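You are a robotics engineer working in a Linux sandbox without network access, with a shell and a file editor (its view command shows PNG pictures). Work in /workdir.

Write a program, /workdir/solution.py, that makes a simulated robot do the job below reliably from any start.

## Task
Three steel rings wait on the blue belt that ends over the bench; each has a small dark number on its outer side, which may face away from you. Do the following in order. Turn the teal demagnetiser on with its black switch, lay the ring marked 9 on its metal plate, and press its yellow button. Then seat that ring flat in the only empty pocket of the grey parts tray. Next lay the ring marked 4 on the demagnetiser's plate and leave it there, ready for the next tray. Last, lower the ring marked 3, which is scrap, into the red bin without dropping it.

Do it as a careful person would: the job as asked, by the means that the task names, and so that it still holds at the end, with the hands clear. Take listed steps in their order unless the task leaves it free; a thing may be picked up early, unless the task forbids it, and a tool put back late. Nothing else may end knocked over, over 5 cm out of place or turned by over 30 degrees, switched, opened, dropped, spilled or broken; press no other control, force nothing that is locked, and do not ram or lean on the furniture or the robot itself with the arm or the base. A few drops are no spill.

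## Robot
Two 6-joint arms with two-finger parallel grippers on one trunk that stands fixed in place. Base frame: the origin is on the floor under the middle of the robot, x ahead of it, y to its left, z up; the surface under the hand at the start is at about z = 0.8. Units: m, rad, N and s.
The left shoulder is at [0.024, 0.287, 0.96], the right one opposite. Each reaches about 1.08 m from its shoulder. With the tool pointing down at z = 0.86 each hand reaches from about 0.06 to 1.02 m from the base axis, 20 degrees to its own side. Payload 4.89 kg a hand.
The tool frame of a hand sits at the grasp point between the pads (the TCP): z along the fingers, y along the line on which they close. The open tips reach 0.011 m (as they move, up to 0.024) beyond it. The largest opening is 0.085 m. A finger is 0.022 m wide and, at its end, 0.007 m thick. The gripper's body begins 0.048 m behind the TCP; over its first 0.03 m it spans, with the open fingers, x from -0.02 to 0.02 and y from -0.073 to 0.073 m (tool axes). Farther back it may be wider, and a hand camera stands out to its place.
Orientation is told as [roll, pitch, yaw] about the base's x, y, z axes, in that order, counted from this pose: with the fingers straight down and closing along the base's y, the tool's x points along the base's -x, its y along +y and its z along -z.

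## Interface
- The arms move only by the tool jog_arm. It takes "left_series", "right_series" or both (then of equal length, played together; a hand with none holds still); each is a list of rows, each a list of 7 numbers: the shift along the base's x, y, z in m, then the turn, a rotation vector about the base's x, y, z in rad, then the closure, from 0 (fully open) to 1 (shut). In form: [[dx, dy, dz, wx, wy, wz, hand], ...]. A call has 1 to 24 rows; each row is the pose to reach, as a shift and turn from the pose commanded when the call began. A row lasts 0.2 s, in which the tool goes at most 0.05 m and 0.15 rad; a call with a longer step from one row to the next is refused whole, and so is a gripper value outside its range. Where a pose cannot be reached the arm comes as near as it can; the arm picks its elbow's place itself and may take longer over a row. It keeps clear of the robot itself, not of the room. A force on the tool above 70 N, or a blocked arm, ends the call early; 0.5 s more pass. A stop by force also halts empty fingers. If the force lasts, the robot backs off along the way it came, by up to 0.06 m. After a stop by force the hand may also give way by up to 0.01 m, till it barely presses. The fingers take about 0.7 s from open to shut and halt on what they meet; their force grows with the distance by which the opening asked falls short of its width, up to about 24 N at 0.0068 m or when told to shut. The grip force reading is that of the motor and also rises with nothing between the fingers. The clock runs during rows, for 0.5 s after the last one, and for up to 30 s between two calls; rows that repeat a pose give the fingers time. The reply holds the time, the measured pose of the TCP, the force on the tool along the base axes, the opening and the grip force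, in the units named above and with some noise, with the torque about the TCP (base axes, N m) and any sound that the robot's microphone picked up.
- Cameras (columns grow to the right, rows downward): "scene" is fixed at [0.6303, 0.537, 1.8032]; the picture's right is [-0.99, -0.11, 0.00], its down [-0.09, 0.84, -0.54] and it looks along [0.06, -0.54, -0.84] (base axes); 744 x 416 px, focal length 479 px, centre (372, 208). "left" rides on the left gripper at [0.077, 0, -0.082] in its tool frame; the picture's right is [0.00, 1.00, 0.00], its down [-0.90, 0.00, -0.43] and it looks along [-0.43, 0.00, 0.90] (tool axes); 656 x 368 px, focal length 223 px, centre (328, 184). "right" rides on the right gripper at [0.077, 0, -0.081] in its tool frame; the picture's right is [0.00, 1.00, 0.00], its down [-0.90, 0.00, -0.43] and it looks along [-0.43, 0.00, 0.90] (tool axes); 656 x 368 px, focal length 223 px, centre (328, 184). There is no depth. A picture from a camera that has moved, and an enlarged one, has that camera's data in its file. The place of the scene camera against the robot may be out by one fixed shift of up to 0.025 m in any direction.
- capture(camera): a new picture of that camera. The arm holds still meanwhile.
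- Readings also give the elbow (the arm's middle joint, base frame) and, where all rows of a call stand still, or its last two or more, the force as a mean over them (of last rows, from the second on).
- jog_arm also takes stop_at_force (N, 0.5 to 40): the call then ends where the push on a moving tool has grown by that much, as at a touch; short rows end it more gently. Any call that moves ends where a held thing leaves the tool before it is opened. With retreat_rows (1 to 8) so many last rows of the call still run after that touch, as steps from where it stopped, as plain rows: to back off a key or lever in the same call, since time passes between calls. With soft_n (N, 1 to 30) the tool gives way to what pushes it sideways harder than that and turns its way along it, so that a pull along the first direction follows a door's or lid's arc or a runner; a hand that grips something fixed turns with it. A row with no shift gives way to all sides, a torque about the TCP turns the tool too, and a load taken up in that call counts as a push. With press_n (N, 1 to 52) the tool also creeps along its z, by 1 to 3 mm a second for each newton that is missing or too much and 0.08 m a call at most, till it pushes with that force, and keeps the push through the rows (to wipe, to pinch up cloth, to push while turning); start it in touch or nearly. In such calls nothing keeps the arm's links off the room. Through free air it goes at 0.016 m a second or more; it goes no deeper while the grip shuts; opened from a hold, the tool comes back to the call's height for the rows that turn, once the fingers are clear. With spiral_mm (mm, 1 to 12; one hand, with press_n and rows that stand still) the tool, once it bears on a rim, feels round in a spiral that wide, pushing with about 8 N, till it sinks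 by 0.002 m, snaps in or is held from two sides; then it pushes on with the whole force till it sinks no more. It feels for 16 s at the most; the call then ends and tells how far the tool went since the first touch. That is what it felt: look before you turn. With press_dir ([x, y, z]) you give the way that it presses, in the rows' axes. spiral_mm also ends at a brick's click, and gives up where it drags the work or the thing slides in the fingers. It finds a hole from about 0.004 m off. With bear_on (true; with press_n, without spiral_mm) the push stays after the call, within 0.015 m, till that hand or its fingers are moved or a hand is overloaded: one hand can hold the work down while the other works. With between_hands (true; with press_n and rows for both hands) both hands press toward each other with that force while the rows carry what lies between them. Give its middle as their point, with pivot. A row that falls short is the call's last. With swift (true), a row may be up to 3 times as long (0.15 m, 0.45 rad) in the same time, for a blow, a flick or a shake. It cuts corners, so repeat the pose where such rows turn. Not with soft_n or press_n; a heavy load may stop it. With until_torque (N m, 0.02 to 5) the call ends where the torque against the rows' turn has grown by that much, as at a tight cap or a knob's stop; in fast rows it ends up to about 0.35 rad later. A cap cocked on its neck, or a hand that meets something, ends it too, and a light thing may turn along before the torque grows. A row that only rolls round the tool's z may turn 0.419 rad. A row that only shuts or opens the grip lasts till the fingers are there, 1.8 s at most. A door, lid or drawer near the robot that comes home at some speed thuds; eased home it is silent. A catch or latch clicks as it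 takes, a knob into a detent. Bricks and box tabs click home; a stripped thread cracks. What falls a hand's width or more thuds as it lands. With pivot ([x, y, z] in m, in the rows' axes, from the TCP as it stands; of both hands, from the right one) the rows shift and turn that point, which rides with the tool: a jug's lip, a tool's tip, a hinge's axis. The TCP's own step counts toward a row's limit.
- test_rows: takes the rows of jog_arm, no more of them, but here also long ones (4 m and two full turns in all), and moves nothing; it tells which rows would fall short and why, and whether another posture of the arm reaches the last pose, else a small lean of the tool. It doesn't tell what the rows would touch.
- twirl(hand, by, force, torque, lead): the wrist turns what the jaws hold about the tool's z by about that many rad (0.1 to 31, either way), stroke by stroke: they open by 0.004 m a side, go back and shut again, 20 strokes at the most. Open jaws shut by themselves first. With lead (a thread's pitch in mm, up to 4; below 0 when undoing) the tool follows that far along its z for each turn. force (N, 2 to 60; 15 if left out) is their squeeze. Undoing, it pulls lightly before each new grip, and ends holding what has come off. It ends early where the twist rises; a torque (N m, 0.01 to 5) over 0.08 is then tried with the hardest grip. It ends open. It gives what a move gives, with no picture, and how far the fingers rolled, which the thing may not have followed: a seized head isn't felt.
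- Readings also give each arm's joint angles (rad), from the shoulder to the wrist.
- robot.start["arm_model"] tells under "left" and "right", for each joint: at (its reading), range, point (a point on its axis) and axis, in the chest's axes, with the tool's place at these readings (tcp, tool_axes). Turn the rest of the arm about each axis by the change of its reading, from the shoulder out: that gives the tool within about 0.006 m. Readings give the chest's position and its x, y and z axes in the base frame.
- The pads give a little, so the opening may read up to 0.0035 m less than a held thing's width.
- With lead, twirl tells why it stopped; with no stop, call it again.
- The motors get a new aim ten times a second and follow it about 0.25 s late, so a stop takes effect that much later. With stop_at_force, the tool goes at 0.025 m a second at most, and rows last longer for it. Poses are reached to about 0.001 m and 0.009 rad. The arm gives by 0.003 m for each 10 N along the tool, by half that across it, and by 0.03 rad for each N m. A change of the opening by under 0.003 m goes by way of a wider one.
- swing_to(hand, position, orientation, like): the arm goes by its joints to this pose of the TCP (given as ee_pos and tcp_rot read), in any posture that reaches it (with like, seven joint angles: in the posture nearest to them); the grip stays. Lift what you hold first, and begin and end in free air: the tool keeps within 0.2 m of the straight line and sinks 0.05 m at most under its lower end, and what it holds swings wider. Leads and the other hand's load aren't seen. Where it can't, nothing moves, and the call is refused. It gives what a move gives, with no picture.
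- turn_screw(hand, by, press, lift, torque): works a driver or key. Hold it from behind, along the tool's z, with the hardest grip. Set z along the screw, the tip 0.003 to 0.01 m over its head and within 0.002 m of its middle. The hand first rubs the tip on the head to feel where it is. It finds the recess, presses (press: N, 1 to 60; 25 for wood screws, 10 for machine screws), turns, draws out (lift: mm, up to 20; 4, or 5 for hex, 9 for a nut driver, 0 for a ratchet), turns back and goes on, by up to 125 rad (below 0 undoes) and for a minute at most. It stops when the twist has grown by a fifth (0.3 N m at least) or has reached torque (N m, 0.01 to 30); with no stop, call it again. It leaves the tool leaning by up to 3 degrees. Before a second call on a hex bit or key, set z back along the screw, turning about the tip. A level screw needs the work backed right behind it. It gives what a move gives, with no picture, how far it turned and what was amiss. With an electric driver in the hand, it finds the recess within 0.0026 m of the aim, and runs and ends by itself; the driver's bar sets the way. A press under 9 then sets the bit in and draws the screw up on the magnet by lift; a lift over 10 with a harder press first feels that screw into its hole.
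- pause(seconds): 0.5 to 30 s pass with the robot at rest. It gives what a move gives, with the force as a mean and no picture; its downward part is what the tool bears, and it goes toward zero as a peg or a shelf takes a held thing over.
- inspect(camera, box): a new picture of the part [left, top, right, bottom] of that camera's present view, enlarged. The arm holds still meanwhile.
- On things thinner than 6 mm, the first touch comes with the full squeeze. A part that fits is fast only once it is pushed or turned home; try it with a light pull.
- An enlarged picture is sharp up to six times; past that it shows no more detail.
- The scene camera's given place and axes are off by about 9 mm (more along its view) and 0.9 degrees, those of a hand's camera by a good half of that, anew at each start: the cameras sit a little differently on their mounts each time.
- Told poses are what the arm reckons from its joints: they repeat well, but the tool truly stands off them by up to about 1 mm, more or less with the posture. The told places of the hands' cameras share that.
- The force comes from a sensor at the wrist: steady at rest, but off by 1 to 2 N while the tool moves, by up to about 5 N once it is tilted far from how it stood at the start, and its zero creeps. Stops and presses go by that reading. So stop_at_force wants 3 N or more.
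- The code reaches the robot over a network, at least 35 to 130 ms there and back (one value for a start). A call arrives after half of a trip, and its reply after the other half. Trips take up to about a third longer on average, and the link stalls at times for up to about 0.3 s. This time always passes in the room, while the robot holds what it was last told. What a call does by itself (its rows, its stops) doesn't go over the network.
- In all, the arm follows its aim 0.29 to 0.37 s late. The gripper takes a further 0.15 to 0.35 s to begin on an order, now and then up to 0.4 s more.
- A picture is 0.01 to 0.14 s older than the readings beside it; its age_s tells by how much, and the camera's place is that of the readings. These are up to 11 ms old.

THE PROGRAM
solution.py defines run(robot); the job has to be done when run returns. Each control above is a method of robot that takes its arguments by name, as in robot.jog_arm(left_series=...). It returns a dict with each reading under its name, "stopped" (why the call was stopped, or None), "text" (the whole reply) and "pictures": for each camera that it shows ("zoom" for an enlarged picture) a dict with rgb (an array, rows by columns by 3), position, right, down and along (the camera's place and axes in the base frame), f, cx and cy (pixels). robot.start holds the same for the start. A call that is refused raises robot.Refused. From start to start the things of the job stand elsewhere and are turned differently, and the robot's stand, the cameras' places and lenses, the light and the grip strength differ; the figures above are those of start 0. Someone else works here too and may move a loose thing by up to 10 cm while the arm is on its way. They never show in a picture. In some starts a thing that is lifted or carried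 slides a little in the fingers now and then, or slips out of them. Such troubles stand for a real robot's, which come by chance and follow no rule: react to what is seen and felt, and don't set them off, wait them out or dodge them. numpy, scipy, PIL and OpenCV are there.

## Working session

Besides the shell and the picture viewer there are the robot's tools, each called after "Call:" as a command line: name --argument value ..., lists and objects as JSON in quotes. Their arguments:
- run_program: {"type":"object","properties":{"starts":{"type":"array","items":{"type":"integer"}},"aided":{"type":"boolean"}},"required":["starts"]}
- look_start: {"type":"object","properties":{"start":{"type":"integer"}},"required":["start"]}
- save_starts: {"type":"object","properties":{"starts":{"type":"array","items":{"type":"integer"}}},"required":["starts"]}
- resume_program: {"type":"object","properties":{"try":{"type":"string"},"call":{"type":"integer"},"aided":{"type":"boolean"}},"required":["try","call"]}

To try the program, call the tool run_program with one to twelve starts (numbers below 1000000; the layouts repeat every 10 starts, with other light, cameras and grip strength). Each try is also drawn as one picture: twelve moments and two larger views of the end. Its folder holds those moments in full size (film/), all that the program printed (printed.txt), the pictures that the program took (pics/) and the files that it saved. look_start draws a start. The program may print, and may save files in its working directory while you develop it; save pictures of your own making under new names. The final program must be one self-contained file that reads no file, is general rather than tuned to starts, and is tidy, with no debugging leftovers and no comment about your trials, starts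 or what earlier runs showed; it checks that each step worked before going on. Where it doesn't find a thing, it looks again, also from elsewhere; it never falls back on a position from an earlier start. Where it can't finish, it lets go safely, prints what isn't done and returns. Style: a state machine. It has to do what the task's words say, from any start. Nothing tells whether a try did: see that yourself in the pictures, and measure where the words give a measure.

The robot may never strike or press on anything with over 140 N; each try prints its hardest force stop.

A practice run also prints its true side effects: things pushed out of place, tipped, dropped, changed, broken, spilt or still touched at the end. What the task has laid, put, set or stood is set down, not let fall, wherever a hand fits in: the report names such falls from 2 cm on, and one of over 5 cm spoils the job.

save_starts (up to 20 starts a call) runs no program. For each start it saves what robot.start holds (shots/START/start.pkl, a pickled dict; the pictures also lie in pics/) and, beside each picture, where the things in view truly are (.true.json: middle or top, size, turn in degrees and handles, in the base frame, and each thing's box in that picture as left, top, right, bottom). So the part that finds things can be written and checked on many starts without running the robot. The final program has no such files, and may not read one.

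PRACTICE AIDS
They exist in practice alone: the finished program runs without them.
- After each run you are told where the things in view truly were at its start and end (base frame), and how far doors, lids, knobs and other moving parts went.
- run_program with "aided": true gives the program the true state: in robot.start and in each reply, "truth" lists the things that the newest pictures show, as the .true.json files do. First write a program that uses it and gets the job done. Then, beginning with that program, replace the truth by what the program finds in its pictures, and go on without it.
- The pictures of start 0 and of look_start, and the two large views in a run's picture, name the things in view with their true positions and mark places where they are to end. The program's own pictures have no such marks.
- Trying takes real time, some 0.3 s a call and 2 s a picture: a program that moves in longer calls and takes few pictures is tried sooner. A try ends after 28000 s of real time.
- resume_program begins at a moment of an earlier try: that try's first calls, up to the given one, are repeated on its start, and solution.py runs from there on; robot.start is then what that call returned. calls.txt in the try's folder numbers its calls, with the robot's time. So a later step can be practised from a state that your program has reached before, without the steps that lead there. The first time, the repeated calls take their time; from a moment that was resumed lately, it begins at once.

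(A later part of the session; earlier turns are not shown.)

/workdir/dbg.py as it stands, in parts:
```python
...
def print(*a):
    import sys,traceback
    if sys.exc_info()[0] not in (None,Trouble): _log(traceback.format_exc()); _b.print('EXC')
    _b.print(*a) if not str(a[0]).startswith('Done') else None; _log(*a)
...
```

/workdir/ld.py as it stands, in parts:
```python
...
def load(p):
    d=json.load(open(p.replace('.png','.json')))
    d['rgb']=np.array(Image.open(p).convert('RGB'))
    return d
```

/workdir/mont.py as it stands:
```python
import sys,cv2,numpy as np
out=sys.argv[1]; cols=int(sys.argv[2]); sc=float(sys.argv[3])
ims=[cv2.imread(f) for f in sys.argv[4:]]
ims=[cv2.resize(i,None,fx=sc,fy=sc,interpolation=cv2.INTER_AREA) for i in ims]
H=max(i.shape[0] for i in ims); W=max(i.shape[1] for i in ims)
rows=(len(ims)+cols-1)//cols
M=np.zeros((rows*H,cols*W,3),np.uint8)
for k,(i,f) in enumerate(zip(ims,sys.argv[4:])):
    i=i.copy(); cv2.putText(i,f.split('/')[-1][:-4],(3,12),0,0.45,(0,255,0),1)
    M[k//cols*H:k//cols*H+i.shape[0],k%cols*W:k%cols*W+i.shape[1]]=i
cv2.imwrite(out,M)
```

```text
truly, at the end (base frame, m): demagnetiser switch middle [0.822, 0.23, 0.862], turned to 60.0 degrees (shut 0.0, open 60.0); steel ring middle [0.558, 0.056, 0.818], turned -127.0 degrees; demagnetiser plate top [0.82, 0.1, 0.85], turned -90.0 degrees; demagnetiser pulse button middle [0.768, 0.218, 0.856], slid to -0.0 (shut 0.0, open 0.004); third tray pocket top [0.559, 0.057, 0.805], turned -90.0 degrees; steel ring middle [0.821, 0.101, 0.863], turned 31.0 degrees; steel ring middle [0.314, -0.283, 0.817], turned 106.0 degrees; reject bin top [0.331, -0.288, 0.804], turned 165.0 degrees; bench scale tare button middle [0.524, 0.365, 0.819], slid to -0.0 (shut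 0.0, open 0.002); bench scale middle [0.61, 0.42, 0.809], turned -90.0 degrees; reject bin middle [0.331, -0.288, 0.862], turned 165.0 degrees; steel ring middle [0.559, 0.243, 0.818], turned -90.0 degrees; steel ring middle [0.652, 0.243, 0.818], turned -39.0 degrees; steel ring middle [0.559, 0.15, 0.818], turned -90.0 degrees
truly, parts that move: demagnetiser switch turns from 0 (shut) to 60 (open) degrees: 0 at the start, 0 to 60 on the way, 60 at the end; demagnetiser pulse button slides from 0 (shut) to 4 (open) mm: -0 at the start, -0 to 3.6 on the way, -0 at the end; bench scale tare button slides from 0 (shut) to 2 (open) mm: -0 at the start, -0 to -0 on the way, -0 at the end; ramp roller turns from 0 (shut) to 360 (open) degrees: 0 at the start, 0 to 0 on the way, 0 at the end; ramp roller turns from 0 (shut) to 360 (open) degrees: 0 at the start, 0 to 0 on the way, 0 at the end; ramp roller turns from 0 (shut) to 360 (open) degrees: 0 at the start, 0 to 0 on the way, 0 at the end; ramp roller turns from 0 (shut) to 360 (open) degrees: 0 at the start, 0 to 0 on the way, 0 at the end; ramp roller turns from 0 (shut) to 360 (open) degrees: 0 at the start, 0 to 0 on the way, 0 at the end
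Done: switch the demagnetiser on.
Done: lay ring 9 on the plate.
Done: press the yellow button.
Done: seat ring 9 in the tray.
Done: lay ring 4 on the plate.
Done: lower ring 3 into the bin.
The job is done.

start 17544: the program ran to its end; ended at 325 s after 208 calls; force stops 0; side effects: none; picture: runs/020_start17544/film.png
truly, at the start (base frame, m): demagnetiser switch middle [0.822, 0.23, 0.862], turned to 0.0 degrees (shut 0.0, open 60.0); steel ring middle [1.05, -0.312, 0.893], turned 53.0 degrees; demagnetiser plate top [0.82, 0.1, 0.85], turned -90.0 degrees; demagnetiser pulse button middle [0.768, 0.218, 0.856], slid to -0.0 (shut 0.0, open 0.004); third tray pocket top [0.559, 0.057, 0.805], turned -90.0 degrees; steel ring middle [0.78, -0.314, 0.893], turned -98.0 degrees; steel ring middle [0.561, -0.291, 0.893], turned -56.0 degrees; reject bin top [0.336, -0.42, 0.804], turned -134.0 degrees; steel ring middle [0.559, 0.15, 0.818], turned -90.0 degrees; steel ring middle [0.559, 0.243, 0.818], turned -90.0 degrees; parts tray middle [0.605, 0.15, 0.809], turned -90.0 degrees; steel ring middle [0.652, 0.15, 0.818], turned -22.0 degrees; reject bin middle [0.336, -0.42, 0.862], turned -134.0 degrees; steel ring middle [0.652, 0.057, 0.818], turned -90.0 degrees
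truly, at the end (base frame, m): demagnetiser switch middle [0.822, 0.23, 0.862], turned to 60.0 degrees (shut 0.0, open 60.0); steel ring middle [0.559, 0.057, 0.818], turned 52.0 degrees; demagnetiser plate top [0.82, 0.1, 0.85], turned -90.0 degrees; demagnetiser pulse button middle [0.768, 0.218, 0.856], slid to -0.0 (shut 0.0, open 0.004); third tray pocket top [0.559, 0.057, 0.805], turned -90.0 degrees; steel ring middle [0.82, 0.1, 0.863], turned -98.0 degrees; steel ring middle [0.324, -0.435, 0.817], turned 20.0 degrees; reject bin top [0.336, -0.42, 0.804], turned -134.0 degrees; bench scale tare button middle [0.524, 0.365, 0.819], slid to -0.0 (shut 0.0, open 0.002); reject bin middle [0.336, -0.42, 0.862], turned -134.0 degrees; bench scale middle [0.61, 0.42, 0.809], turned -90.0 degrees; steel ring middle [0.559, 0.243, 0.818], turned -90.0 degrees; steel ring middle [0.652, 0.243, 0.818], turned -39.0 degrees; steel ring middle [0.559, 0.15, 0.818], turned -90.0 degrees
truly, parts that move: demagnetiser switch turns from 0 (shut) to 60 (open) degrees: 0 at the start, 0 to 60 on the way, 60 at the end; demagnetiser pulse button slides from 0 (shut) to 4 (open) mm: -0 at the start, -0 to 3.5 on the way, -0 at the end; bench scale tare button slides from 0 (shut) to 2 (open) mm: -0 at the start, -0 to -0 on the way, -0 at the end; ramp roller turns from 0 (shut) to 360 (open) degrees: 0 at the start, 0 to 0 on the way, 0 at the end; ramp roller turns from 0 (shut) to 360 (open) degrees: 0 at the start, 0 to 0 on the way, 0 at the end; ramp roller turns from 0 (shut) to 360 (open) degrees: 0 at the start, 0 to 0 on the way, 0 at the end; ramp roller turns from 0 (shut) to 360 (open) degrees: 0 at the start, 0 to 0 on the way, 0 at the end; ramp roller turns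 from 0 (shut) to 360 (open) degrees: 0 at the start, 0 to 0 on the way, 0 at the end
Done: switch the demagnetiser on.
lay_first_ring: ring 9 is not where it was
Done: lay ring 9 on the plate.
Done: press the yellow button.
Done: seat ring 9 in the tray.
Done: lay ring 4 on the plate.
Done: lower ring 3 into the bin.
The job is done.

start 28655: the program ran to its end; ended at 315 s after 196 calls; force stops 0; side effects: none; picture: runs/020_start28655/film.png
truly, at the start (base frame, m): demagnetiser switch middle [0.872, 0.23, 0.862], turned to 0.0 degrees (shut 0.0, open 60.0); steel ring middle [0.973, -0.292, 0.893], turned 124.0 degrees; demagnetiser plate top [0.87, 0.1, 0.85], turned -90.0 degrees; demagnetiser pulse button middle [0.818, 0.218, 0.856], slid to -0.0 (shut 0.0, open 0.004); third tray pocket top [0.609, 0.057, 0.805], turned -90.0 degrees; steel ring middle [0.81, -0.289, 0.893], turned 99.0 degrees; steel ring middle [0.617, -0.308, 0.893], turned 31.0 degrees; steel ring middle [0.609, 0.15, 0.818], turned -90.0 degrees; steel ring middle [0.609, 0.243, 0.818], turned -90.0 degrees; parts tray middle [0.655, 0.15, 0.809], turned -90.0 degrees; steel ring middle [0.702, 0.15, 0.818], turned -22.0 degrees; steel ring middle [0.702, 0.243, 0.818], turned -39.0 degrees; steel ring middle [0.702, 0.057, 0.818], turned -90.0 degrees; bench scale tare button middle [0.574, 0.365, 0.819], slid to -0.0 (shut 0.0, open 0.002); reject bin middle [0.378, -0.469, 0.862], turned 46.0 degrees; bench scale middle [0.66, 0.42, 0.809], turned -90.0 degrees
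truly, at the end (base frame, m): demagnetiser switch middle [0.872, 0.23, 0.862], turned to 60.0 degrees (shut 0.0, open 60.0); steel ring middle [0.608, 0.057, 0.818], turned 124.0 degrees; demagnetiser plate top [0.87, 0.1, 0.85], turned -90.0 degrees; demagnetiser pulse button middle [0.818, 0.218, 0.856], slid to -0.0 (shut 0.0, open 0.004); third tray pocket top [0.609, 0.057, 0.805], turned -90.0 degrees; steel ring middle [0.87, 0.1, 0.863], turned 99.0 degrees; steel ring middle [0.365, -0.483, 0.817], turned 38.0 degrees; reject bin top [0.378, -0.469, 0.804], turned 46.0 degrees; reject bin middle [0.378, -0.469, 0.862], turned 46.0 degrees; bench scale tare button middle [0.574, 0.365, 0.819], slid to -0.0 (shut 0.0, open 0.002); bench scale middle [0.66, 0.42, 0.809], turned -90.0 degrees; steel ring middle [0.609, 0.243, 0.818], turned -90.0 degrees; steel ring middle [0.702, 0.243, 0.818], turned -39.0 degrees; steel ring middle [0.609, 0.15, 0.818], turned -90.0 degrees
truly, parts that move: demagnetiser switch turns from 0 (shut) to 60 (open) degrees: 0 at the start, 0 to 60 on the way, 60 at the end; demagnetiser pulse button slides from 0 (shut) to 4 (open) mm: -0 at the start, -0 to 3.5 on the way, -0 at the end; bench scale tare button slides from 0 (shut) to 2 (open) mm: -0 at the start, -0 to -0 on the way, -0 at the end; ramp roller turns from 0 (shut) to 360 (open) degrees: 0 at the start, 0 to 0 on the way, 0 at the end; ramp roller turns from 0 (shut) to 360 (open) degrees: 0 at the start, 0 to 0 on the way, 0 at the end; ramp roller turns from 0 (shut) to 360 (open) degrees: 0 at the start, 0 to 0 on the way, 0 at the end; ramp roller turns from 0 (shut) to 360 (open) degrees: 0 at the start, 0 to 0 on the way, 0 at the end; ramp roller turns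 from 0 (shut) to 360 (open) degrees: 0 at the start, 0 to 0 on the way, 0 at the end
Done: switch the demagnetiser on.
Done: lay ring 9 on the plate.
Done: press the yellow button.
Done: seat ring 9 in the tray.
Done: lay ring 4 on the plate.
Done: lower ring 3 into the bin.
The job is done.

start 39766: the program ran to its end; ended at 326 s after 204 calls; force stops 0; side effects: none; picture: runs/020_start39766/film.png
truly, at the start (base frame, m): demagnetiser switch middle [0.822, 0.28, 0.862], turned to 0.0 degrees (shut 0.0, open 60.0); steel ring middle [1.032, -0.273, 0.893], turned -2.0 degrees; demagnetiser plate top [0.82, 0.15, 0.85], turned -90.0 degrees; demagnetiser pulse button middle [0.768, 0.268, 0.856], slid to -0.0 (shut 0.0, open 0.004); third tray pocket top [0.559, 0.107, 0.805], turned -90.0 degrees; steel ring middle [0.793, -0.256, 0.893], turned 120.0 degrees; steel ring middle [0.576, -0.253, 0.893], turned 77.0 degrees; reject bin top [0.331, -0.436, 0.804], turned 82.0 degrees; steel ring middle [0.559, 0.2, 0.818], turned -90.0 degrees; steel ring middle [0.559, 0.293, 0.818], turned -90.0 degrees; steel ring middle [0.652, 0.2, 0.818], turned -22.0 degrees; steel ring middle [0.652, 0.293, 0.818], turned -39.0 degrees; parts tray middle [0.605, 0.2, 0.809], turned -90.0 degrees; steel ring middle [0.652, 0.107, 0.818], turned -90.0 degrees; bench scale tare button middle [0.524, 0.415, 0.819], slid to -0.0 (shut 0.0, open 0.002); bench scale middle [0.61, 0.47, 0.809], turned -90.0 degrees
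truly, at the end (base frame, m): demagnetiser switch middle [0.822, 0.28, 0.862], turned to 60.0 degrees (shut 0.0, open 60.0); steel ring middle [0.559, 0.108, 0.818], turned -2.0 degrees; demagnetiser plate top [0.82, 0.15, 0.85], turned -90.0 degrees; demagnetiser pulse button middle [0.768, 0.268, 0.856], slid to -0.0 (shut 0.0, open 0.004); third tray pocket top [0.559, 0.107, 0.805], turned -90.0 degrees; steel ring middle [0.819, 0.148, 0.863], turned 121.0 degrees; steel ring middle [0.329, -0.454, 0.817], turned 99.0 degrees; reject bin top [0.331, -0.436, 0.804], turned 82.0 degrees; bench scale tare button middle [0.524, 0.415, 0.819], slid to -0.0 (shut 0.0, open 0.002); reject bin middle [0.331, -0.436, 0.862], turned 82.0 degrees; bench scale middle [0.61, 0.47, 0.809], turned -90.0 degrees; steel ring middle [0.559, 0.293, 0.818], turned -90.0 degrees; steel ring middle [0.652, 0.293, 0.818], turned -39.0 degrees; steel ring middle [0.559, 0.2, 0.818], turned -90.0 degrees; height gauge lever middle [0.648, -0.743, 0.938], turned to -0.0 degrees (shut 0.0, open 60.0); parts tray middle [0.605, 0.2, 0.809], turned -90.0 degrees
truly, parts that move: demagnetiser switch turns from 0 (shut) to 60 (open) degrees: 0 at the start, 0 to 60 on the way, 60 at the end; demagnetiser pulse button slides from 0 (shut) to 4 (open) mm: -0 at the start, -0 to 3.4 on the way, -0 at the end; bench scale tare button slides from 0 (shut) to 2 (open) mm: -0 at the start, -0 to -0 on the way, -0 at the end; height gauge lever turns from 0 (shut) to 60 (open) degrees: -0 at the start, -0 to -0 on the way, -0 at the end; ramp roller turns from 0 (shut) to 360 (open) degrees: 0 at the start, 0 to 0 on the way, 0 at the end; ramp roller turns from 0 (shut) to 360 (open) degrees: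 0 at the start, 0 to 0 on the way, 0 at the end; ramp roller turns from 0 (shut) to 360 (open) degrees: 0 at the start, 0 to 0 on the way, 0 at the end; ramp roller turns from 0 (shut) to 360 (open) degrees: 0 at the start, 0 to 0 on the way, 0 at the end
Done: switch the demagnetiser on.
Done: lay ring 9 on the plate.
Done: press the yellow button.
Done: seat ring 9 in the tray.
Done: lay ring 4 on the plate.
Done: lower ring 3 into the bin.
The job is done.

start 140877: the program ran to its end; ended at 314 s after 195 calls; force stops 0; side effects: none; picture: runs/020_start140877/film.png
truly, at the start (base frame, m): demagnetiser switch middle [0.822, 0.23, 0.862], turned to 0.0 degrees (shut 0.0, open 60.0); steel ring middle [0.896, -0.308, 0.893], turned -160.0 degrees; demagnetiser plate top [0.82, 0.1, 0.85], turned -90.0 degrees; demagnetiser pulse button middle [0.768, 0.218, 0.856], slid to -0.0 (shut 0.0, open 0.004); third tray pocket top [0.559, 0.057, 0.805], turned -90.0 degrees; steel ring middle [0.693, -0.319, 0.893], turned 118.0 degrees; steel ring middle [0.569, -0.331, 0.893], turned 5.0 degrees; reject bin top [0.329, -0.126, 0.804], turned 65.0 degrees; reject bin middle [0.329, -0.126, 0.862], turned 65.0 degrees; steel ring middle [0.559, 0.15, 0.818], turned -90.0 degrees; steel ring middle [0.559, 0.243, 0.818], turned -90.0 degrees; parts tray middle [0.605, 0.15, 0.809], turned -90.0 degrees; bench scale tare button middle [0.524, 0.365, 0.819], slid to -0.0 (shut 0.0, open 0.002)
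truly, at the end (base frame, m): demagnetiser switch middle [0.822, 0.23, 0.862], turned to 60.0 degrees (shut 0.0, open 60.0); steel ring middle [0.559, 0.057, 0.818], turned -161.0 degrees; demagnetiser plate top [0.82, 0.1, 0.85], turned -90.0 degrees; demagnetiser pulse button middle [0.768, 0.218, 0.856], slid to -0.0 (shut 0.0, open 0.004); third tray pocket top [0.559, 0.057, 0.805], turned -90.0 degrees; steel ring middle [0.821, 0.101, 0.863], turned 118.0 degrees; steel ring middle [0.319, -0.144, 0.817], turned 30.0 degrees; reject bin top [0.329, -0.126, 0.804], turned 65.0 degrees; bench scale tare button middle [0.524, 0.365, 0.819], slid to -0.0 (shut 0.0, open 0.002); bench scale middle [0.61, 0.42, 0.809], turned -90.0 degrees; steel ring middle [0.559, 0.243, 0.818], turned -90.0 degrees; steel ring middle [0.652, 0.243, 0.818], turned -39.0 degrees; steel ring middle [0.559, 0.15, 0.818], turned -90.0 degrees
truly, parts that move: demagnetiser switch turns from 0 (shut) to 60 (open) degrees: 0 at the start, 0 to 60 on the way, 60 at the end; demagnetiser pulse button slides from 0 (shut) to 4 (open) mm: -0 at the start, -0 to 3.5 on the way, -0 at the end; bench scale tare button slides from 0 (shut) to 2 (open) mm: -0 at the start, -0 to -0 on the way, -0 at the end; ramp roller turns from 0 (shut) to 360 (open) degrees: 0 at the start, 0 to 0 on the way, 0 at the end; ramp roller turns from 0 (shut) to 360 (open) degrees: 0 at the start, 0 to 0 on the way, 0 at the end; ramp roller turns from 0 (shut) to 360 (open) degrees: 0 at the start, 0 to 0 on the way, 0 at the end; ramp roller turns from 0 (shut) to 360 (open) degrees: 0 at the start, 0 to 0 on the way, 0 at the end; ramp roller turns from 0 (shut) to 360 (open) degrees: 0 at the start, 0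 to 0 on the way, 0 at the end
Done: switch the demagnetiser on.
Done: lay ring 9 on the plate.
Done: press the yellow button.
Done: seat ring 9 in the tray.
Done: lay ring 4 on the plate.
Done: lower ring 3 into the bin.
The job is done.

start 251988: the program ran to its end; ended at 298 s after 189 calls; force stops 0; side effects: none; picture: runs/020_start251988/film.png
truly, at the start (base frame, m): demagnetiser switch middle [0.822, 0.23, 0.862], turned to 0.0 degrees (shut 0.0, open 60.0); steel ring middle [0.957, -0.334, 0.893], turned -5.0 degrees; demagnetiser plate top [0.82, 0.1, 0.85], turned -90.0 degrees; demagnetiser pulse button middle [0.768, 0.218, 0.856], slid to -0.0 (shut 0.0, open 0.004); third tray pocket top [0.559, 0.057, 0.805], turned -90.0 degrees; steel ring middle [0.723, -0.3, 0.893], turned 9.0 degrees; steel ring middle [0.607, -0.31, 0.893], turned -20.0 degrees; reject bin top [0.35, -0.224, 0.804], turned -52.0 degrees; steel ring middle [0.559, 0.243, 0.818], turned -90.0 degrees; steel ring middle [0.559, 0.15, 0.818], turned -90.0 degrees; reject bin middle [0.35, -0.224, 0.862], turned -52.0 degrees; steel ring middle [0.652, 0.243, 0.818], turned -39.0 degrees; steel ring middle [0.652, 0.15, 0.818], turned -22.0 degrees; parts tray middle [0.605, 0.15, 0.809], turned -90.0 degrees; bench scale tare button middle [0.524, 0.365, 0.819], slid to -0.0 (shut 0.0, open 0.002); steel ring middle [0.652, 0.057, 0.818], turned -90.0 degrees
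truly, at the end (base frame, m): demagnetiser switch middle [0.822, 0.23, 0.862], turned to 60.0 degrees (shut 0.0, open 60.0); steel ring middle [0.558, 0.057, 0.818], turned -5.0 degrees; demagnetiser plate top [0.82, 0.1, 0.85], turned -90.0 degrees; demagnetiser pulse button middle [0.768, 0.218, 0.856], slid to -0.0 (shut 0.0, open 0.004); third tray pocket top [0.559, 0.057, 0.805], turned -90.0 degrees; steel ring middle [0.821, 0.1, 0.863], turned 9.0 degrees; steel ring middle [0.337, -0.21, 0.817], turned -22.0 degrees; reject bin top [0.35, -0.224, 0.804], turned -52.0 degrees; bench scale tare button middle [0.524, 0.365, 0.819], slid to -0.0 (shut 0.0, open 0.002); bench scale middle [0.61, 0.42, 0.809], turned -90.0 degrees; steel ring middle [0.559, 0.243, 0.818], turned -90.0 degrees; reject bin middle [0.35, -0.224, 0.862], turned -52.0 degrees; steel ring middle [0.652, 0.243, 0.818], turned -39.0 degrees; steel ring middle [0.559, 0.15, 0.818], turned -90.0 degrees
truly, parts that move: demagnetiser switch turns from 0 (shut) to 60 (open) degrees: 0 at the start, 0 to 60 on the way, 60 at the end; demagnetiser pulse button slides from 0 (shut) to 4 (open) mm: -0 at the start, -0 to 3.4 on the way, -0 at the end; bench scale tare button slides from 0 (shut) to 2 (open) mm: -0 at the start, -0 to -0 on the way, -0 at the end; ramp roller turns from 0 (shut) to 360 (open) degrees: 0 at the start, 0 to 0 on the way, 0 at the end; ramp roller turns from 0 (shut) to 360 (open) degrees: 0 at the start, 0 to 0 on the way, 0 at the end; ramp roller turns from 0 (shut) to 360 (open) degrees: 0 at the start, 0 to 0 on the way, 0 at the end; ramp roller turns from 0 (shut) to 360 (open) degrees: 0 at the start, 0 to 0 on the way, 0 at the end; ramp roller turns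 from 0 (shut) to 360 (open) degrees: 0 at the start, 0 to 0 on the way, 0 at the end
Done: switch the demagnetiser on.
Done: lay ring 9 on the plate.
Done: press the yellow button.
Done: seat ring 9 in the tray.
Done: lay ring 4 on the plate.
Done: lower ring 3 into the bin.
The job is done.

start 362099: the program ran to its end; ended at 314 s after 195 calls; force stops 0; side effects: none; picture: runs/020_start362099/film.png
truly, at the start (base frame, m): demagnetiser switch middle [0.872, 0.28, 0.862], turned to 0.0 degrees (shut 0.0, open 60.0); steel ring middle [0.882, -0.241, 0.893], turned 104.0 degrees; demagnetiser plate top [0.87, 0.15, 0.85], turned -90.0 degrees; demagnetiser pulse button middle [0.818, 0.268, 0.856], slid to -0.0 (shut 0.0, open 0.004); third tray pocket top [0.609, 0.107, 0.805], turned -90.0 degrees; steel ring middle [0.745, -0.26, 0.893], turned -65.0 degrees; steel ring middle [0.657, -0.26, 0.893], turned -20.0 degrees; reject bin top [0.438, -0.181, 0.804], turned -19.0 degrees; steel ring middle [0.609, 0.293, 0.818], turned -90.0 degrees; steel ring middle [0.609, 0.2, 0.818], turned -90.0 degrees; steel ring middle [0.702, 0.293, 0.818], turned -39.0 degrees; steel ring middle [0.702, 0.2, 0.818], turned -22.0 degrees; parts tray middle [0.655, 0.2, 0.809], turned -90.0 degrees; bench scale tare button middle [0.574, 0.415, 0.819], slid to -0.0 (shut 0.0, open 0.002); reject bin middle [0.438, -0.181, 0.862], turned -19.0 degrees; steel ring middle [0.702, 0.107, 0.818], turned -90.0 degrees
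truly, at the end (base frame, m): demagnetiser switch middle [0.872, 0.28, 0.862], turned to 60.0 degrees (shut 0.0, open 60.0); steel ring middle [0.608, 0.108, 0.818], turned 104.0 degrees; demagnetiser plate top [0.87, 0.15, 0.85], turned -90.0 degrees; demagnetiser pulse button middle [0.818, 0.268, 0.856], slid to -0.0 (shut 0.0, open 0.004); third tray pocket top [0.609, 0.107, 0.805], turned -90.0 degrees; steel ring middle [0.87, 0.15, 0.863], turned -65.0 degrees; steel ring middle [0.421, -0.177, 0.817], turned -20.0 degrees; reject bin top [0.438, -0.181, 0.804], turned -19.0 degrees; bench scale tare button middle [0.574, 0.415, 0.819], slid to -0.0 (shut 0.0, open 0.002); steel ring middle [0.609, 0.293, 0.818], turned -90.0 degrees; bench scale middle [0.66, 0.47, 0.809], turned -90.0 degrees; reject bin middle [0.438, -0.181, 0.862], turned -19.0 degrees; steel ring middle [0.702, 0.293, 0.818], turned -39.0 degrees; steel ring middle [0.609, 0.2, 0.818], turned -90.0 degrees; height gauge lever middle [0.698, -0.743, 0.938], turned to -0.0 degrees (shut 0.0, open 60.0); parts tray middle [0.655, 0.2, 0.809], turned -90.0 degrees
truly, parts that move: demagnetiser switch turns from 0 (shut) to 60 (open) degrees: 0 at the start, 0 to 60 on the way, 60 at the end; demagnetiser pulse button slides from 0 (shut) to 4 (open) mm: -0 at the start, -0 to 3.4 on the way, -0 at the end; bench scale tare button slides from 0 (shut) to 2 (open) mm: -0 at the start, -0 to -0 on the way, -0 at the end; height gauge lever turns from 0 (shut) to 60 (open) degrees: -0 at the start, -0 to -0 on the way, -0 at the end; ramp roller turns from 0 (shut) to 360 (open) degrees: 0 at the start, 0 to 0 on the way, 0 at the end; ramp roller turns from 0 (shut) to 360 (open) degrees: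 0 at the start, 0 to 0 on the way, 0 at the end; ramp roller turns from 0 (shut) to 360 (open) degrees: 0 at the start, 0 to 0 on the way, 0 at the end; ramp roller turns from 0 (shut) to 360 (open) degrees: 0 at the start, 0 to 0 on the way, 0 at the end
Done: switch the demagnetiser on.
Done: lay ring 9 on the plate.
Done: press the yellow button.
Done: seat ring 9 in the tray.
Done: lay ring 4 on the plate.
Done: lower ring 3 into the bin.
The job is done.

start 473206: the program ran to its end; ended at 344 s after 205 calls; force stops 0; side effects: none; picture: runs/020_start473206/film.png
truly, at the start (base frame, m): demagnetiser switch middle [0.822, 0.28, 0.862], turned to 0.0 degrees (shut 0.0, open 60.0); steel ring middle [1.032, -0.273, 0.893], turned -2.0 degrees; demagnetiser plate top [0.82, 0.15, 0.85], turned -90.0 degrees; demagnetiser pulse button middle [0.768, 0.268, 0.856], slid to -0.0 (shut 0.0, open 0.004); third tray pocket top [0.559, 0.107, 0.805], turned -90.0 degrees; steel ring middle [0.793, -0.256, 0.893], turned 120.0 degrees; steel ring middle [0.576, -0.253, 0.893], turned 77.0 degrees; steel ring middle [0.559, 0.2, 0.818], turned -90.0 degrees; steel ring middle [0.559, 0.293, 0.818], turned -90.0 degrees; steel ring middle [0.652, 0.2, 0.818], turned -22.0 degrees; steel ring middle [0.652, 0.293, 0.818], turned -39.0 degrees; parts tray middle [0.605, 0.2, 0.809], turned -90.0 degrees; steel ring middle [0.652, 0.107, 0.818], turned -90.0 degrees; bench scale tare button middle [0.524, 0.415, 0.819], slid to -0.0 (shut 0.0, open 0.002); reject bin middle [0.331, -0.436, 0.862], turned 82.0 degrees; bench scale middle [0.61, 0.47, 0.809], turned -90.0 degrees
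truly, at the end (base frame, m): demagnetiser switch middle [0.822, 0.28, 0.862], turned to 60.0 degrees (shut 0.0, open 60.0); steel ring middle [0.559, 0.107, 0.818], turned 64.0 degrees; demagnetiser plate top [0.82, 0.15, 0.85], turned -90.0 degrees; demagnetiser pulse button middle [0.768, 0.268, 0.856], slid to -0.0 (shut 0.0, open 0.004); third tray pocket top [0.559, 0.107, 0.805], turned -90.0 degrees; steel ring middle [0.82, 0.151, 0.863], turned 120.0 degrees; steel ring middle [0.329, -0.454, 0.817], turned 99.0 degrees; reject bin top [0.331, -0.436, 0.804], turned 82.0 degrees; bench scale tare button middle [0.524, 0.415, 0.819], slid to -0.0 (shut 0.0, open 0.002); reject bin middle [0.331, -0.436, 0.862], turned 82.0 degrees; bench scale middle [0.61, 0.47, 0.809], turned -90.0 degrees; steel ring middle [0.559, 0.293, 0.818], turned -90.0 degrees; steel ring middle [0.652, 0.293, 0.818], turned -39.0 degrees; steel ring middle [0.559, 0.2, 0.818], turned -90.0 degrees; height gauge lever middle [0.648, -0.743, 0.938], turned to -0.0 degrees (shut 0.0, open 60.0); parts tray middle [0.605, 0.2, 0.809], turned -90.0 degrees
truly, parts that move: demagnetiser switch turns from 0 (shut) to 60 (open) degrees: 0 at the start, 0 to 60 on the way, 60 at the end; demagnetiser pulse button slides from 0 (shut) to 4 (open) mm: -0 at the start, -0 to 3.6 on the way, -0 at the end; bench scale tare button slides from 0 (shut) to 2 (open) mm: -0 at the start, -0 to -0 on the way, -0 at the end; height gauge lever turns from 0 (shut) to 60 (open) degrees: -0 at the start, -0 to -0 on the way, -0 at the end; ramp roller turns from 0 (shut) to 360 (open) degrees: 0 at the start, 0 to 0 on the way, 0 at the end; ramp roller turns from 0 (shut) to 360 (open) degrees: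 0 at the start, 0 to 0 on the way, 0 at the end; ramp roller turns from 0 (shut) to 360 (open) degrees: 0 at the start, 0 to 0 on the way, 0 at the end; ramp roller turns from 0 (shut) to 360 (open) degrees: 0 at the start, 0 to 0 on the way, 0 at the end
Done: switch the demagnetiser on.
lay_first_ring: ring 9 is not where it was
Done: lay ring 9 on the plate.
Done: press the yellow button.
Done: seat ring 9 in the tray.
Done: lay ring 4 on the plate.
Done: lower ring 3 into the bin.
The job is done.

start 984703: the program ran to its end; ended at 316 s after 195 calls; force stops 0; side effects: none; picture: runs/020_start984703/film.png
truly, at the start (base frame, m): demagnetiser switch middle [0.822, 0.23, 0.862], turned to 0.0 degrees (shut 0.0, open 60.0); steel ring middle [0.862, -0.298, 0.893], turned -127.0 degrees; demagnetiser plate top [0.82, 0.1, 0.85], turned -90.0 degrees; demagnetiser pulse button middle [0.768, 0.218, 0.856], slid to -0.0 (shut 0.0, open 0.004); third tray pocket top [0.559, 0.057, 0.805], turned -90.0 degrees; steel ring middle [0.73, -0.294, 0.893], turned 31.0 degrees; steel ring middle [0.57, -0.285, 0.893], turned 101.0 degrees; reject bin top [0.331, -0.288, 0.804], turned 165.0 degrees; steel ring middle [0.559, 0.243, 0.818], turned -90.0 degrees; steel ring middle [0.559, 0.15, 0.818], turned -90.0 degrees; steel ring middle [0.652, 0.243, 0.818], turned -39.0 degrees; parts tray middle [0.605, 0.15, 0.809], turned -90.0 degrees; steel ring middle [0.652, 0.15, 0.818], turned -22.0 degrees; bench scale tare button middle [0.524, 0.365, 0.819], slid to -0.0 (shut 0.0, open 0.002); reject bin middle [0.331, -0.288, 0.862], turned 165.0 degrees; steel ring middle [0.652, 0.057, 0.818], turned -90.0 degrees
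truly, at the end (base frame, m): demagnetiser switch middle [0.822, 0.23, 0.862], turned to 60.0 degrees (shut 0.0, open 60.0); steel ring middle [0.559, 0.057, 0.818], turned -127.0 degrees; demagnetiser plate top [0.82, 0.1, 0.85], turned -90.0 degrees; demagnetiser pulse button middle [0.768, 0.218, 0.856], slid to -0.0 (shut 0.0, open 0.004); third tray pocket top [0.559, 0.057, 0.805], turned -90.0 degrees; steel ring middle [0.821, 0.1, 0.863], turned 30.0 degrees; steel ring middle [0.313, -0.281, 0.817], turned 105.0 degrees; reject bin top [0.331, -0.288, 0.804], turned 165.0 degrees; bench scale tare button middle [0.524, 0.365, 0.819], slid to -0.0 (shut 0.0, open 0.002); bench scale middle [0.61, 0.42, 0.809], turned -90.0 degrees; reject bin middle [0.331, -0.288, 0.862], turned 165.0 degrees; steel ring middle [0.559, 0.243, 0.818], turned -90.0 degrees; steel ring middle [0.652, 0.243, 0.818], turned -39.0 degrees; steel ring middle [0.559, 0.15, 0.818], turned -90.0 degrees
truly, parts that move: demagnetiser switch turns from 0 (shut) to 60 (open) degrees: 0 at the start, 0 to 60 on the way, 60 at the end; demagnetiser pulse button slides from 0 (shut) to 4 (open) mm: -0 at the start, -0 to 3.5 on the way, -0 at the end; bench scale tare button slides from 0 (shut) to 2 (open) mm: -0 at the start, -0 to -0 on the way, -0 at the end; ramp roller turns from 0 (shut) to 360 (open) degrees: 0 at the start, 0 to 0 on the way, 0 at the end; ramp roller turns from 0 (shut) to 360 (open) degrees: 0 at the start, 0 to 0 on the way, 0 at the end; ramp roller turns from 0 (shut) to 360 (open) degrees: 0 at the start, 0 to 0 on the way, 0 at the end; ramp roller turns from 0 (shut) to 360 (open) degrees: 0 at the start, 0 to 0 on the way, 0 at the end; ramp roller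 turns from 0 (shut) to 360 (open) degrees: 0 at the start, 0 to 0 on the way, 0 at the end
Done: switch the demagnetiser on.
Done: lay ring 9 on the plate.
Done: press the yellow button.
Done: seat ring 9 in the tray.
Done: lay ring 4 on the plate.
Done: lower ring 3 into the bin.
The job is done.
```

View /workdir/runs/020_start5322/film.png

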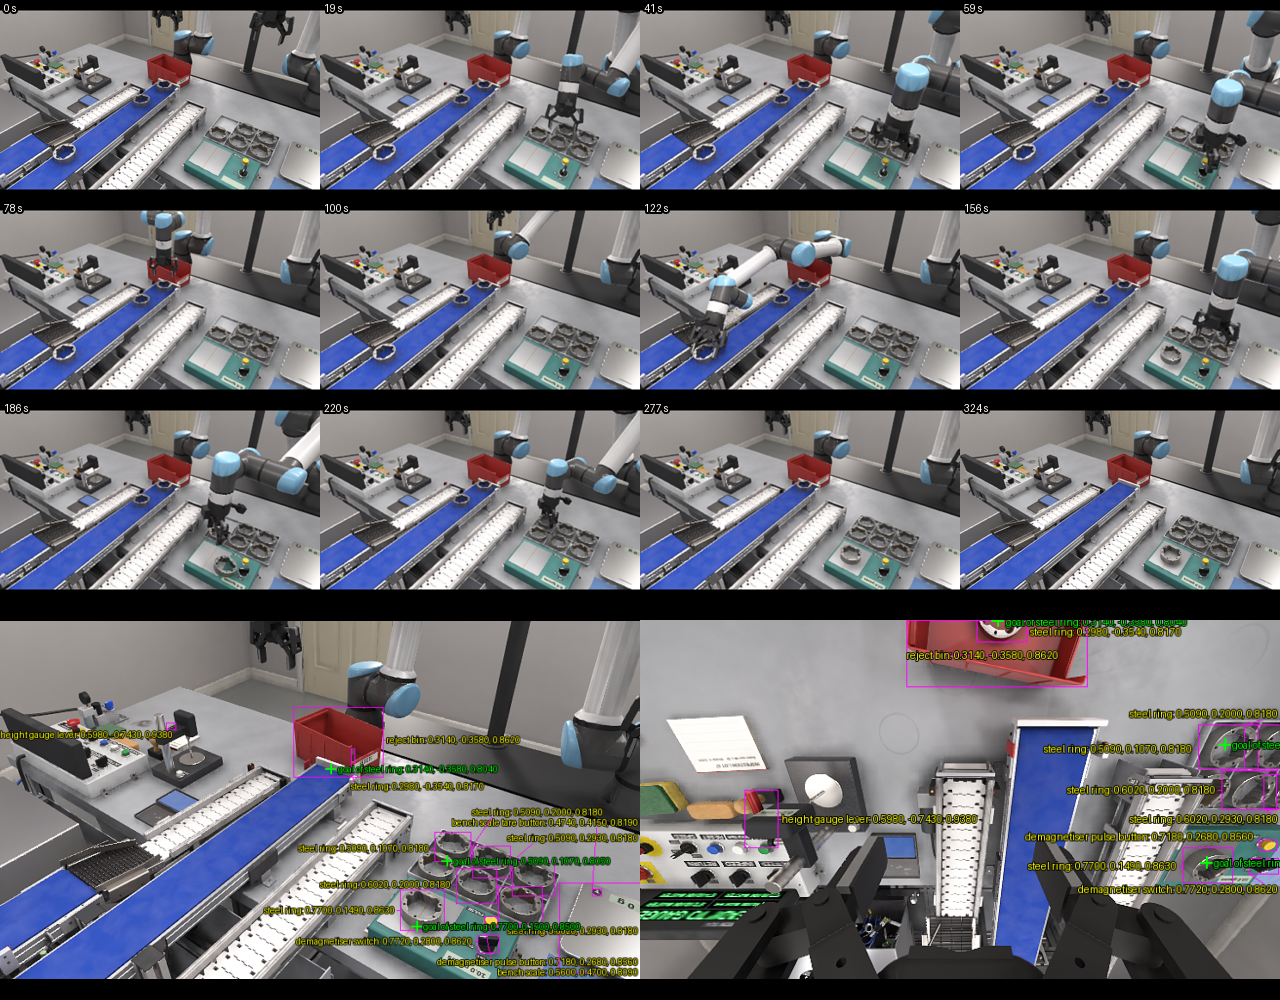

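```bash
cd /workdir; cat runs/020_start5322/calls.txt | cut -c1-170 | sed -n 85,135p; ls runs/020_start5322/pics | grep png | tr '\n' ' '
```

```text
85 142.5 s jog_arm
86 144.3 s jog_arm
87 144.4 s inspect
88 146.2 s jog_arm
89 150.4 s jog_arm
90 153.6 s jog_arm
91 153.7 s capture
92 153.8 s inspect
93 156.2 s jog_arm
94 156.4 s inspect
95 156.5 s inspect
96 158.9 s jog_arm
97 160.9 s jog_arm
98 163.7 s jog_arm
99 166.3 s jog_arm
100 168.0 s jog_arm
101 170.2 s jog_arm
102 174.8 s pause
103 176.6 s jog_arm
104 177.6 s jog_arm
105 177.8 s inspect
106 180.0 s jog_arm
107 180.1 s capture
108 180.2 s inspect
109 183.3 s jog_arm
110 184.3 s jog_arm
111 184.4 s inspect
112 186.4 s jog_arm
113 189.0 s jog_arm
114 189.1 s capture
115 189.3 s inspect
116 193.4 s inspect
117 196.2 s jog_arm
118 197.1 s jog_arm
119 197.3 s inspect
120 198.3 s jog_arm
121 200.6 s jog_arm
122 200.8 s inspect
123 201.8 s jog_arm
124 203.9 s jog_arm
125 204.1 s inspect
126 206.3 s jog_arm
127 209.0 s jog_arm
128 209.2 s inspect
129 210.2 s jog_arm
130 213.8 s jog_arm
131 215.7 s jog_arm
132 215.9 s capture
133 216.1 s inspect
134 218.1 s jog_arm
135 220.1 s jog_arm
000_left.png 000_right.png 000_scene.png 003_left.png 004_zoom.png 007_zoom.png 009_zoom.png 012_zoom.png 014_zoom.png 017_zoom.png 022_left.png 023_zoom.png 024_scene.png 026_left.png 029_left.png 031_zoom.png 047_zoom.png 051_right.png 054_right.png 056_zoom.png 059_zoom.png 061_zoom.png 064_zoom.png 066_zoom.png 070_right.png 071_scene.png 073_right.png 076_right.png 078_zoom.png 079_zoom.png 084_zoom.png 088_zoom.png 091_zoom.png 095_zoom.png 100_zoom.png 107_zoom.png 112_left.png 113_zoom.png 116_zoom.png 117_zoom.png 129_zoom.png 131_left.png 132_zoom.png 135_zoom.png 139_left.png 140_zoom.png 141_zoom.png 145_zoom.png 148_zoom.png 151_zoom.png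 155_zoom.png 159_left.png 160_zoom.png 168_zoom.png 174_zoom.png 177_zoom.png 180_zoom.png 184_zoom.png 187_zoom.png 194_zoom.png 197_right.png 202_zoom.png 205_zoom.png 208_zoom.png 212_zoom.png 214_left.png 215_zoom.png 224_zoom.png 227_left.png 228_zoom.png 
```

```bash
cd /workdir && P=runs/020_start5322/pics; python3 mont.py v/m1.png 3 0.6 $P/112_left.png $P/113_zoom.png $P/131_left.png $P/132_zoom.png $P/135_zoom.png $P/139_left.png $P/140_zoom.png $P/141_zoom.png $P/145_zoom.png; for f in 131_left 132_zoom 135_zoom 139_left; do python3 -c "
import json;d=json.load(open('$P/$f.json'));print('$f',{k:d[k] for k in d if k in ('position','clock','time')})"; done
```

```text
131_left {'position': [0.6833, 0.15, 1.1594]}
132_zoom {'position': [0.6832, 0.1501, 1.1594]}
135_zoom {'position': [0.7167, 0.2046, 1.0134]}
139_left {'position': [0.6831, 0.1492, 1.1596]}
```

View /workdir/v/m1.png

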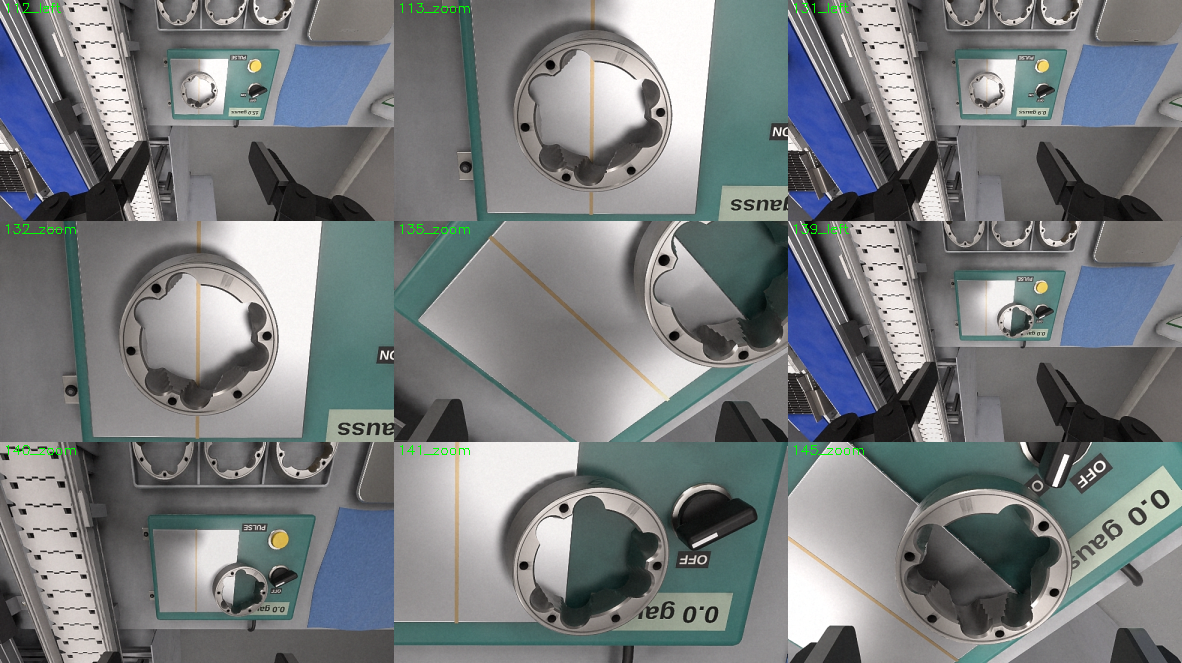

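View /workdir/runs/020_start17544/film.png

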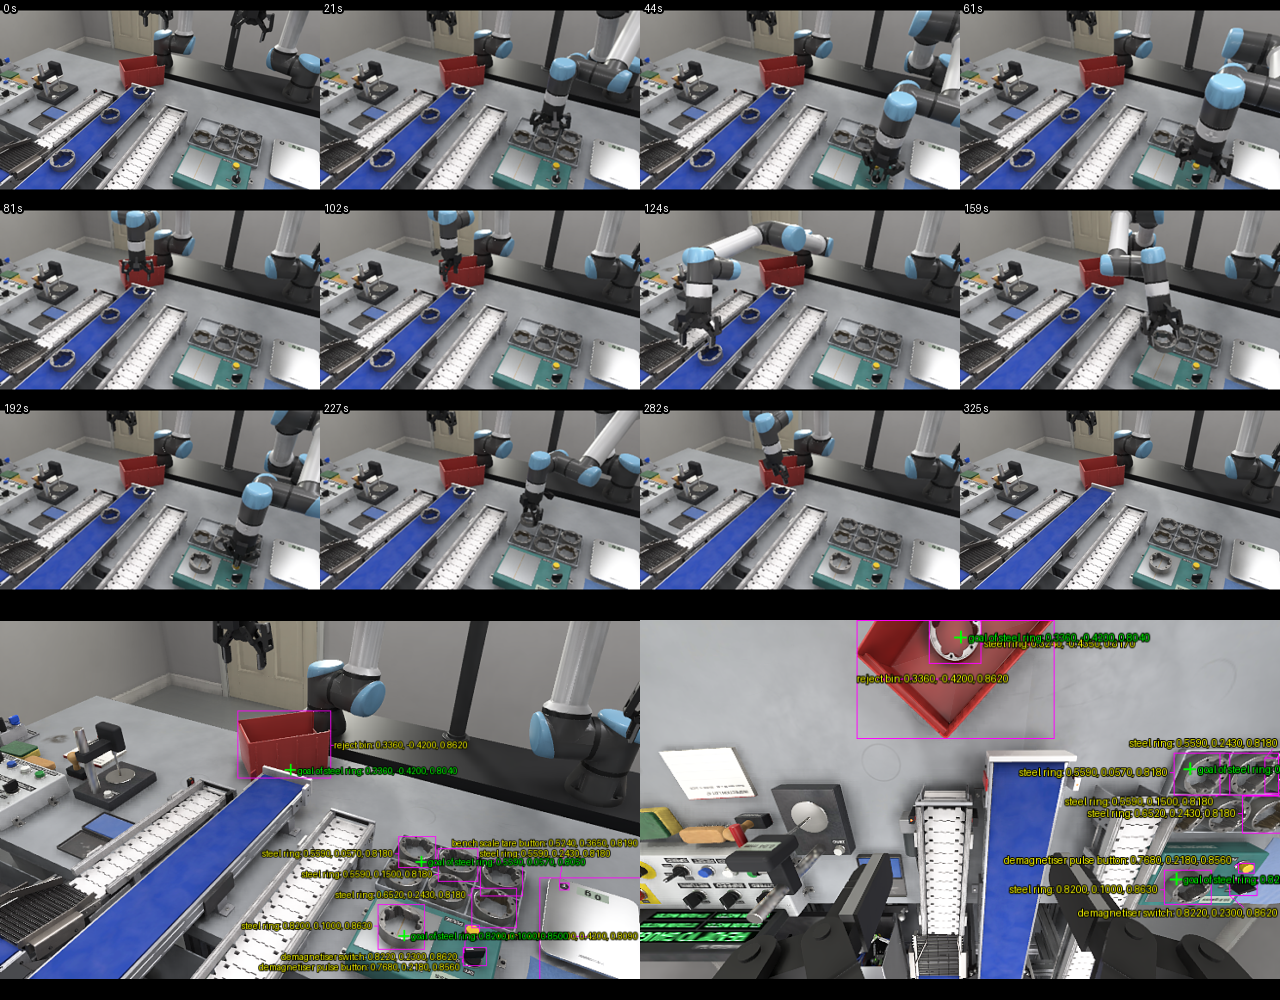

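View /workdir/runs/020_start473206/film.png

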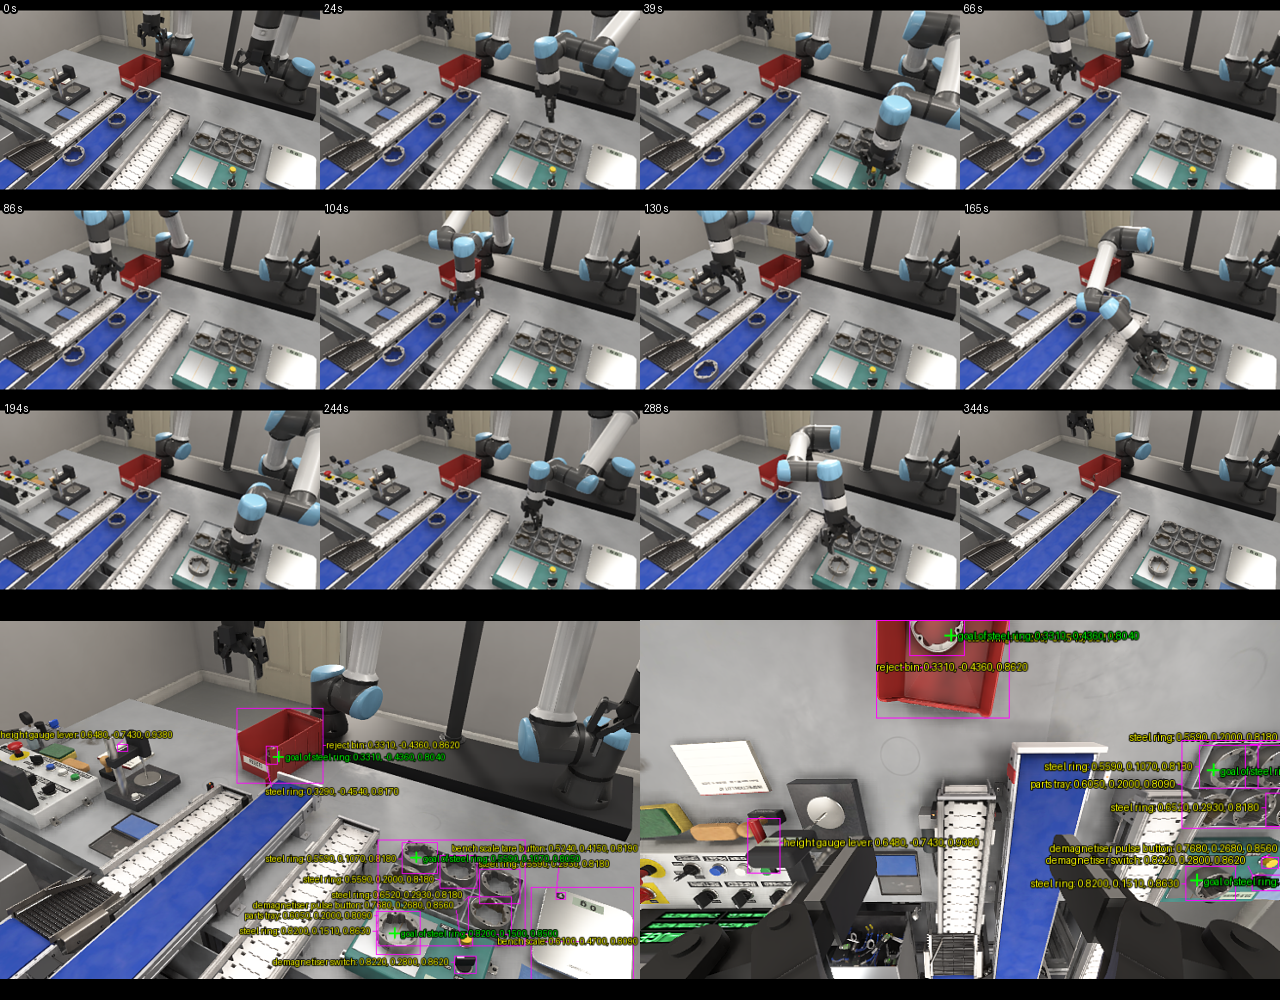

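```bash
cd /workdir && for s in 17544 473206; do ls runs/020_start$s/pics | grep png | tr '\n' ' ' | cut -c250-760; echo; done
```

```text
g 054_right.png 056_zoom.png 059_zoom.png 061_zoom.png 064_zoom.png 066_zoom.png 070_right.png 071_scene.png 073_right.png 076_zoom.png 080_zoom.png 081_zoom.png 083_zoom.png 086_zoom.png 092_zoom.png 095_zoom.png 103_right.png 104_zoom.png 105_zoom.png 110_zoom.png 113_zoom.png 117_zoom.png 120_zoom.png 124_zoom.png 131_zoom.png 136_left.png 137_zoom.png 139_zoom.png 140_zoom.png 152_zoom.png 154_left.png 155_zoom.png 158_zoom.png 161_zoom.png 165_zoom.png 168_zoom.png 172_left.png 173_zoom.png 181_zoom.p

ng 055_zoom.png 057_zoom.png 060_zoom.png 062_zoom.png 065_right.png 066_scene.png 068_right.png 072_zoom.png 076_zoom.png 079_zoom.png 082_zoom.png 084_zoom.png 088_zoom.png 095_right.png 096_zoom.png 097_zoom.png 104_zoom.png 108_zoom.png 111_zoom.png 115_zoom.png 119_zoom.png 127_zoom.png 132_left.png 133_zoom.png 135_zoom.png 136_zoom.png 148_zoom.png 150_left.png 151_zoom.png 154_zoom.png 158_zoom.png 161_zoom.png 164_zoom.png 169_left.png 170_zoom.png 178_zoom.png 184_zoom.png 187_zoom.png 190_zoom.p
```

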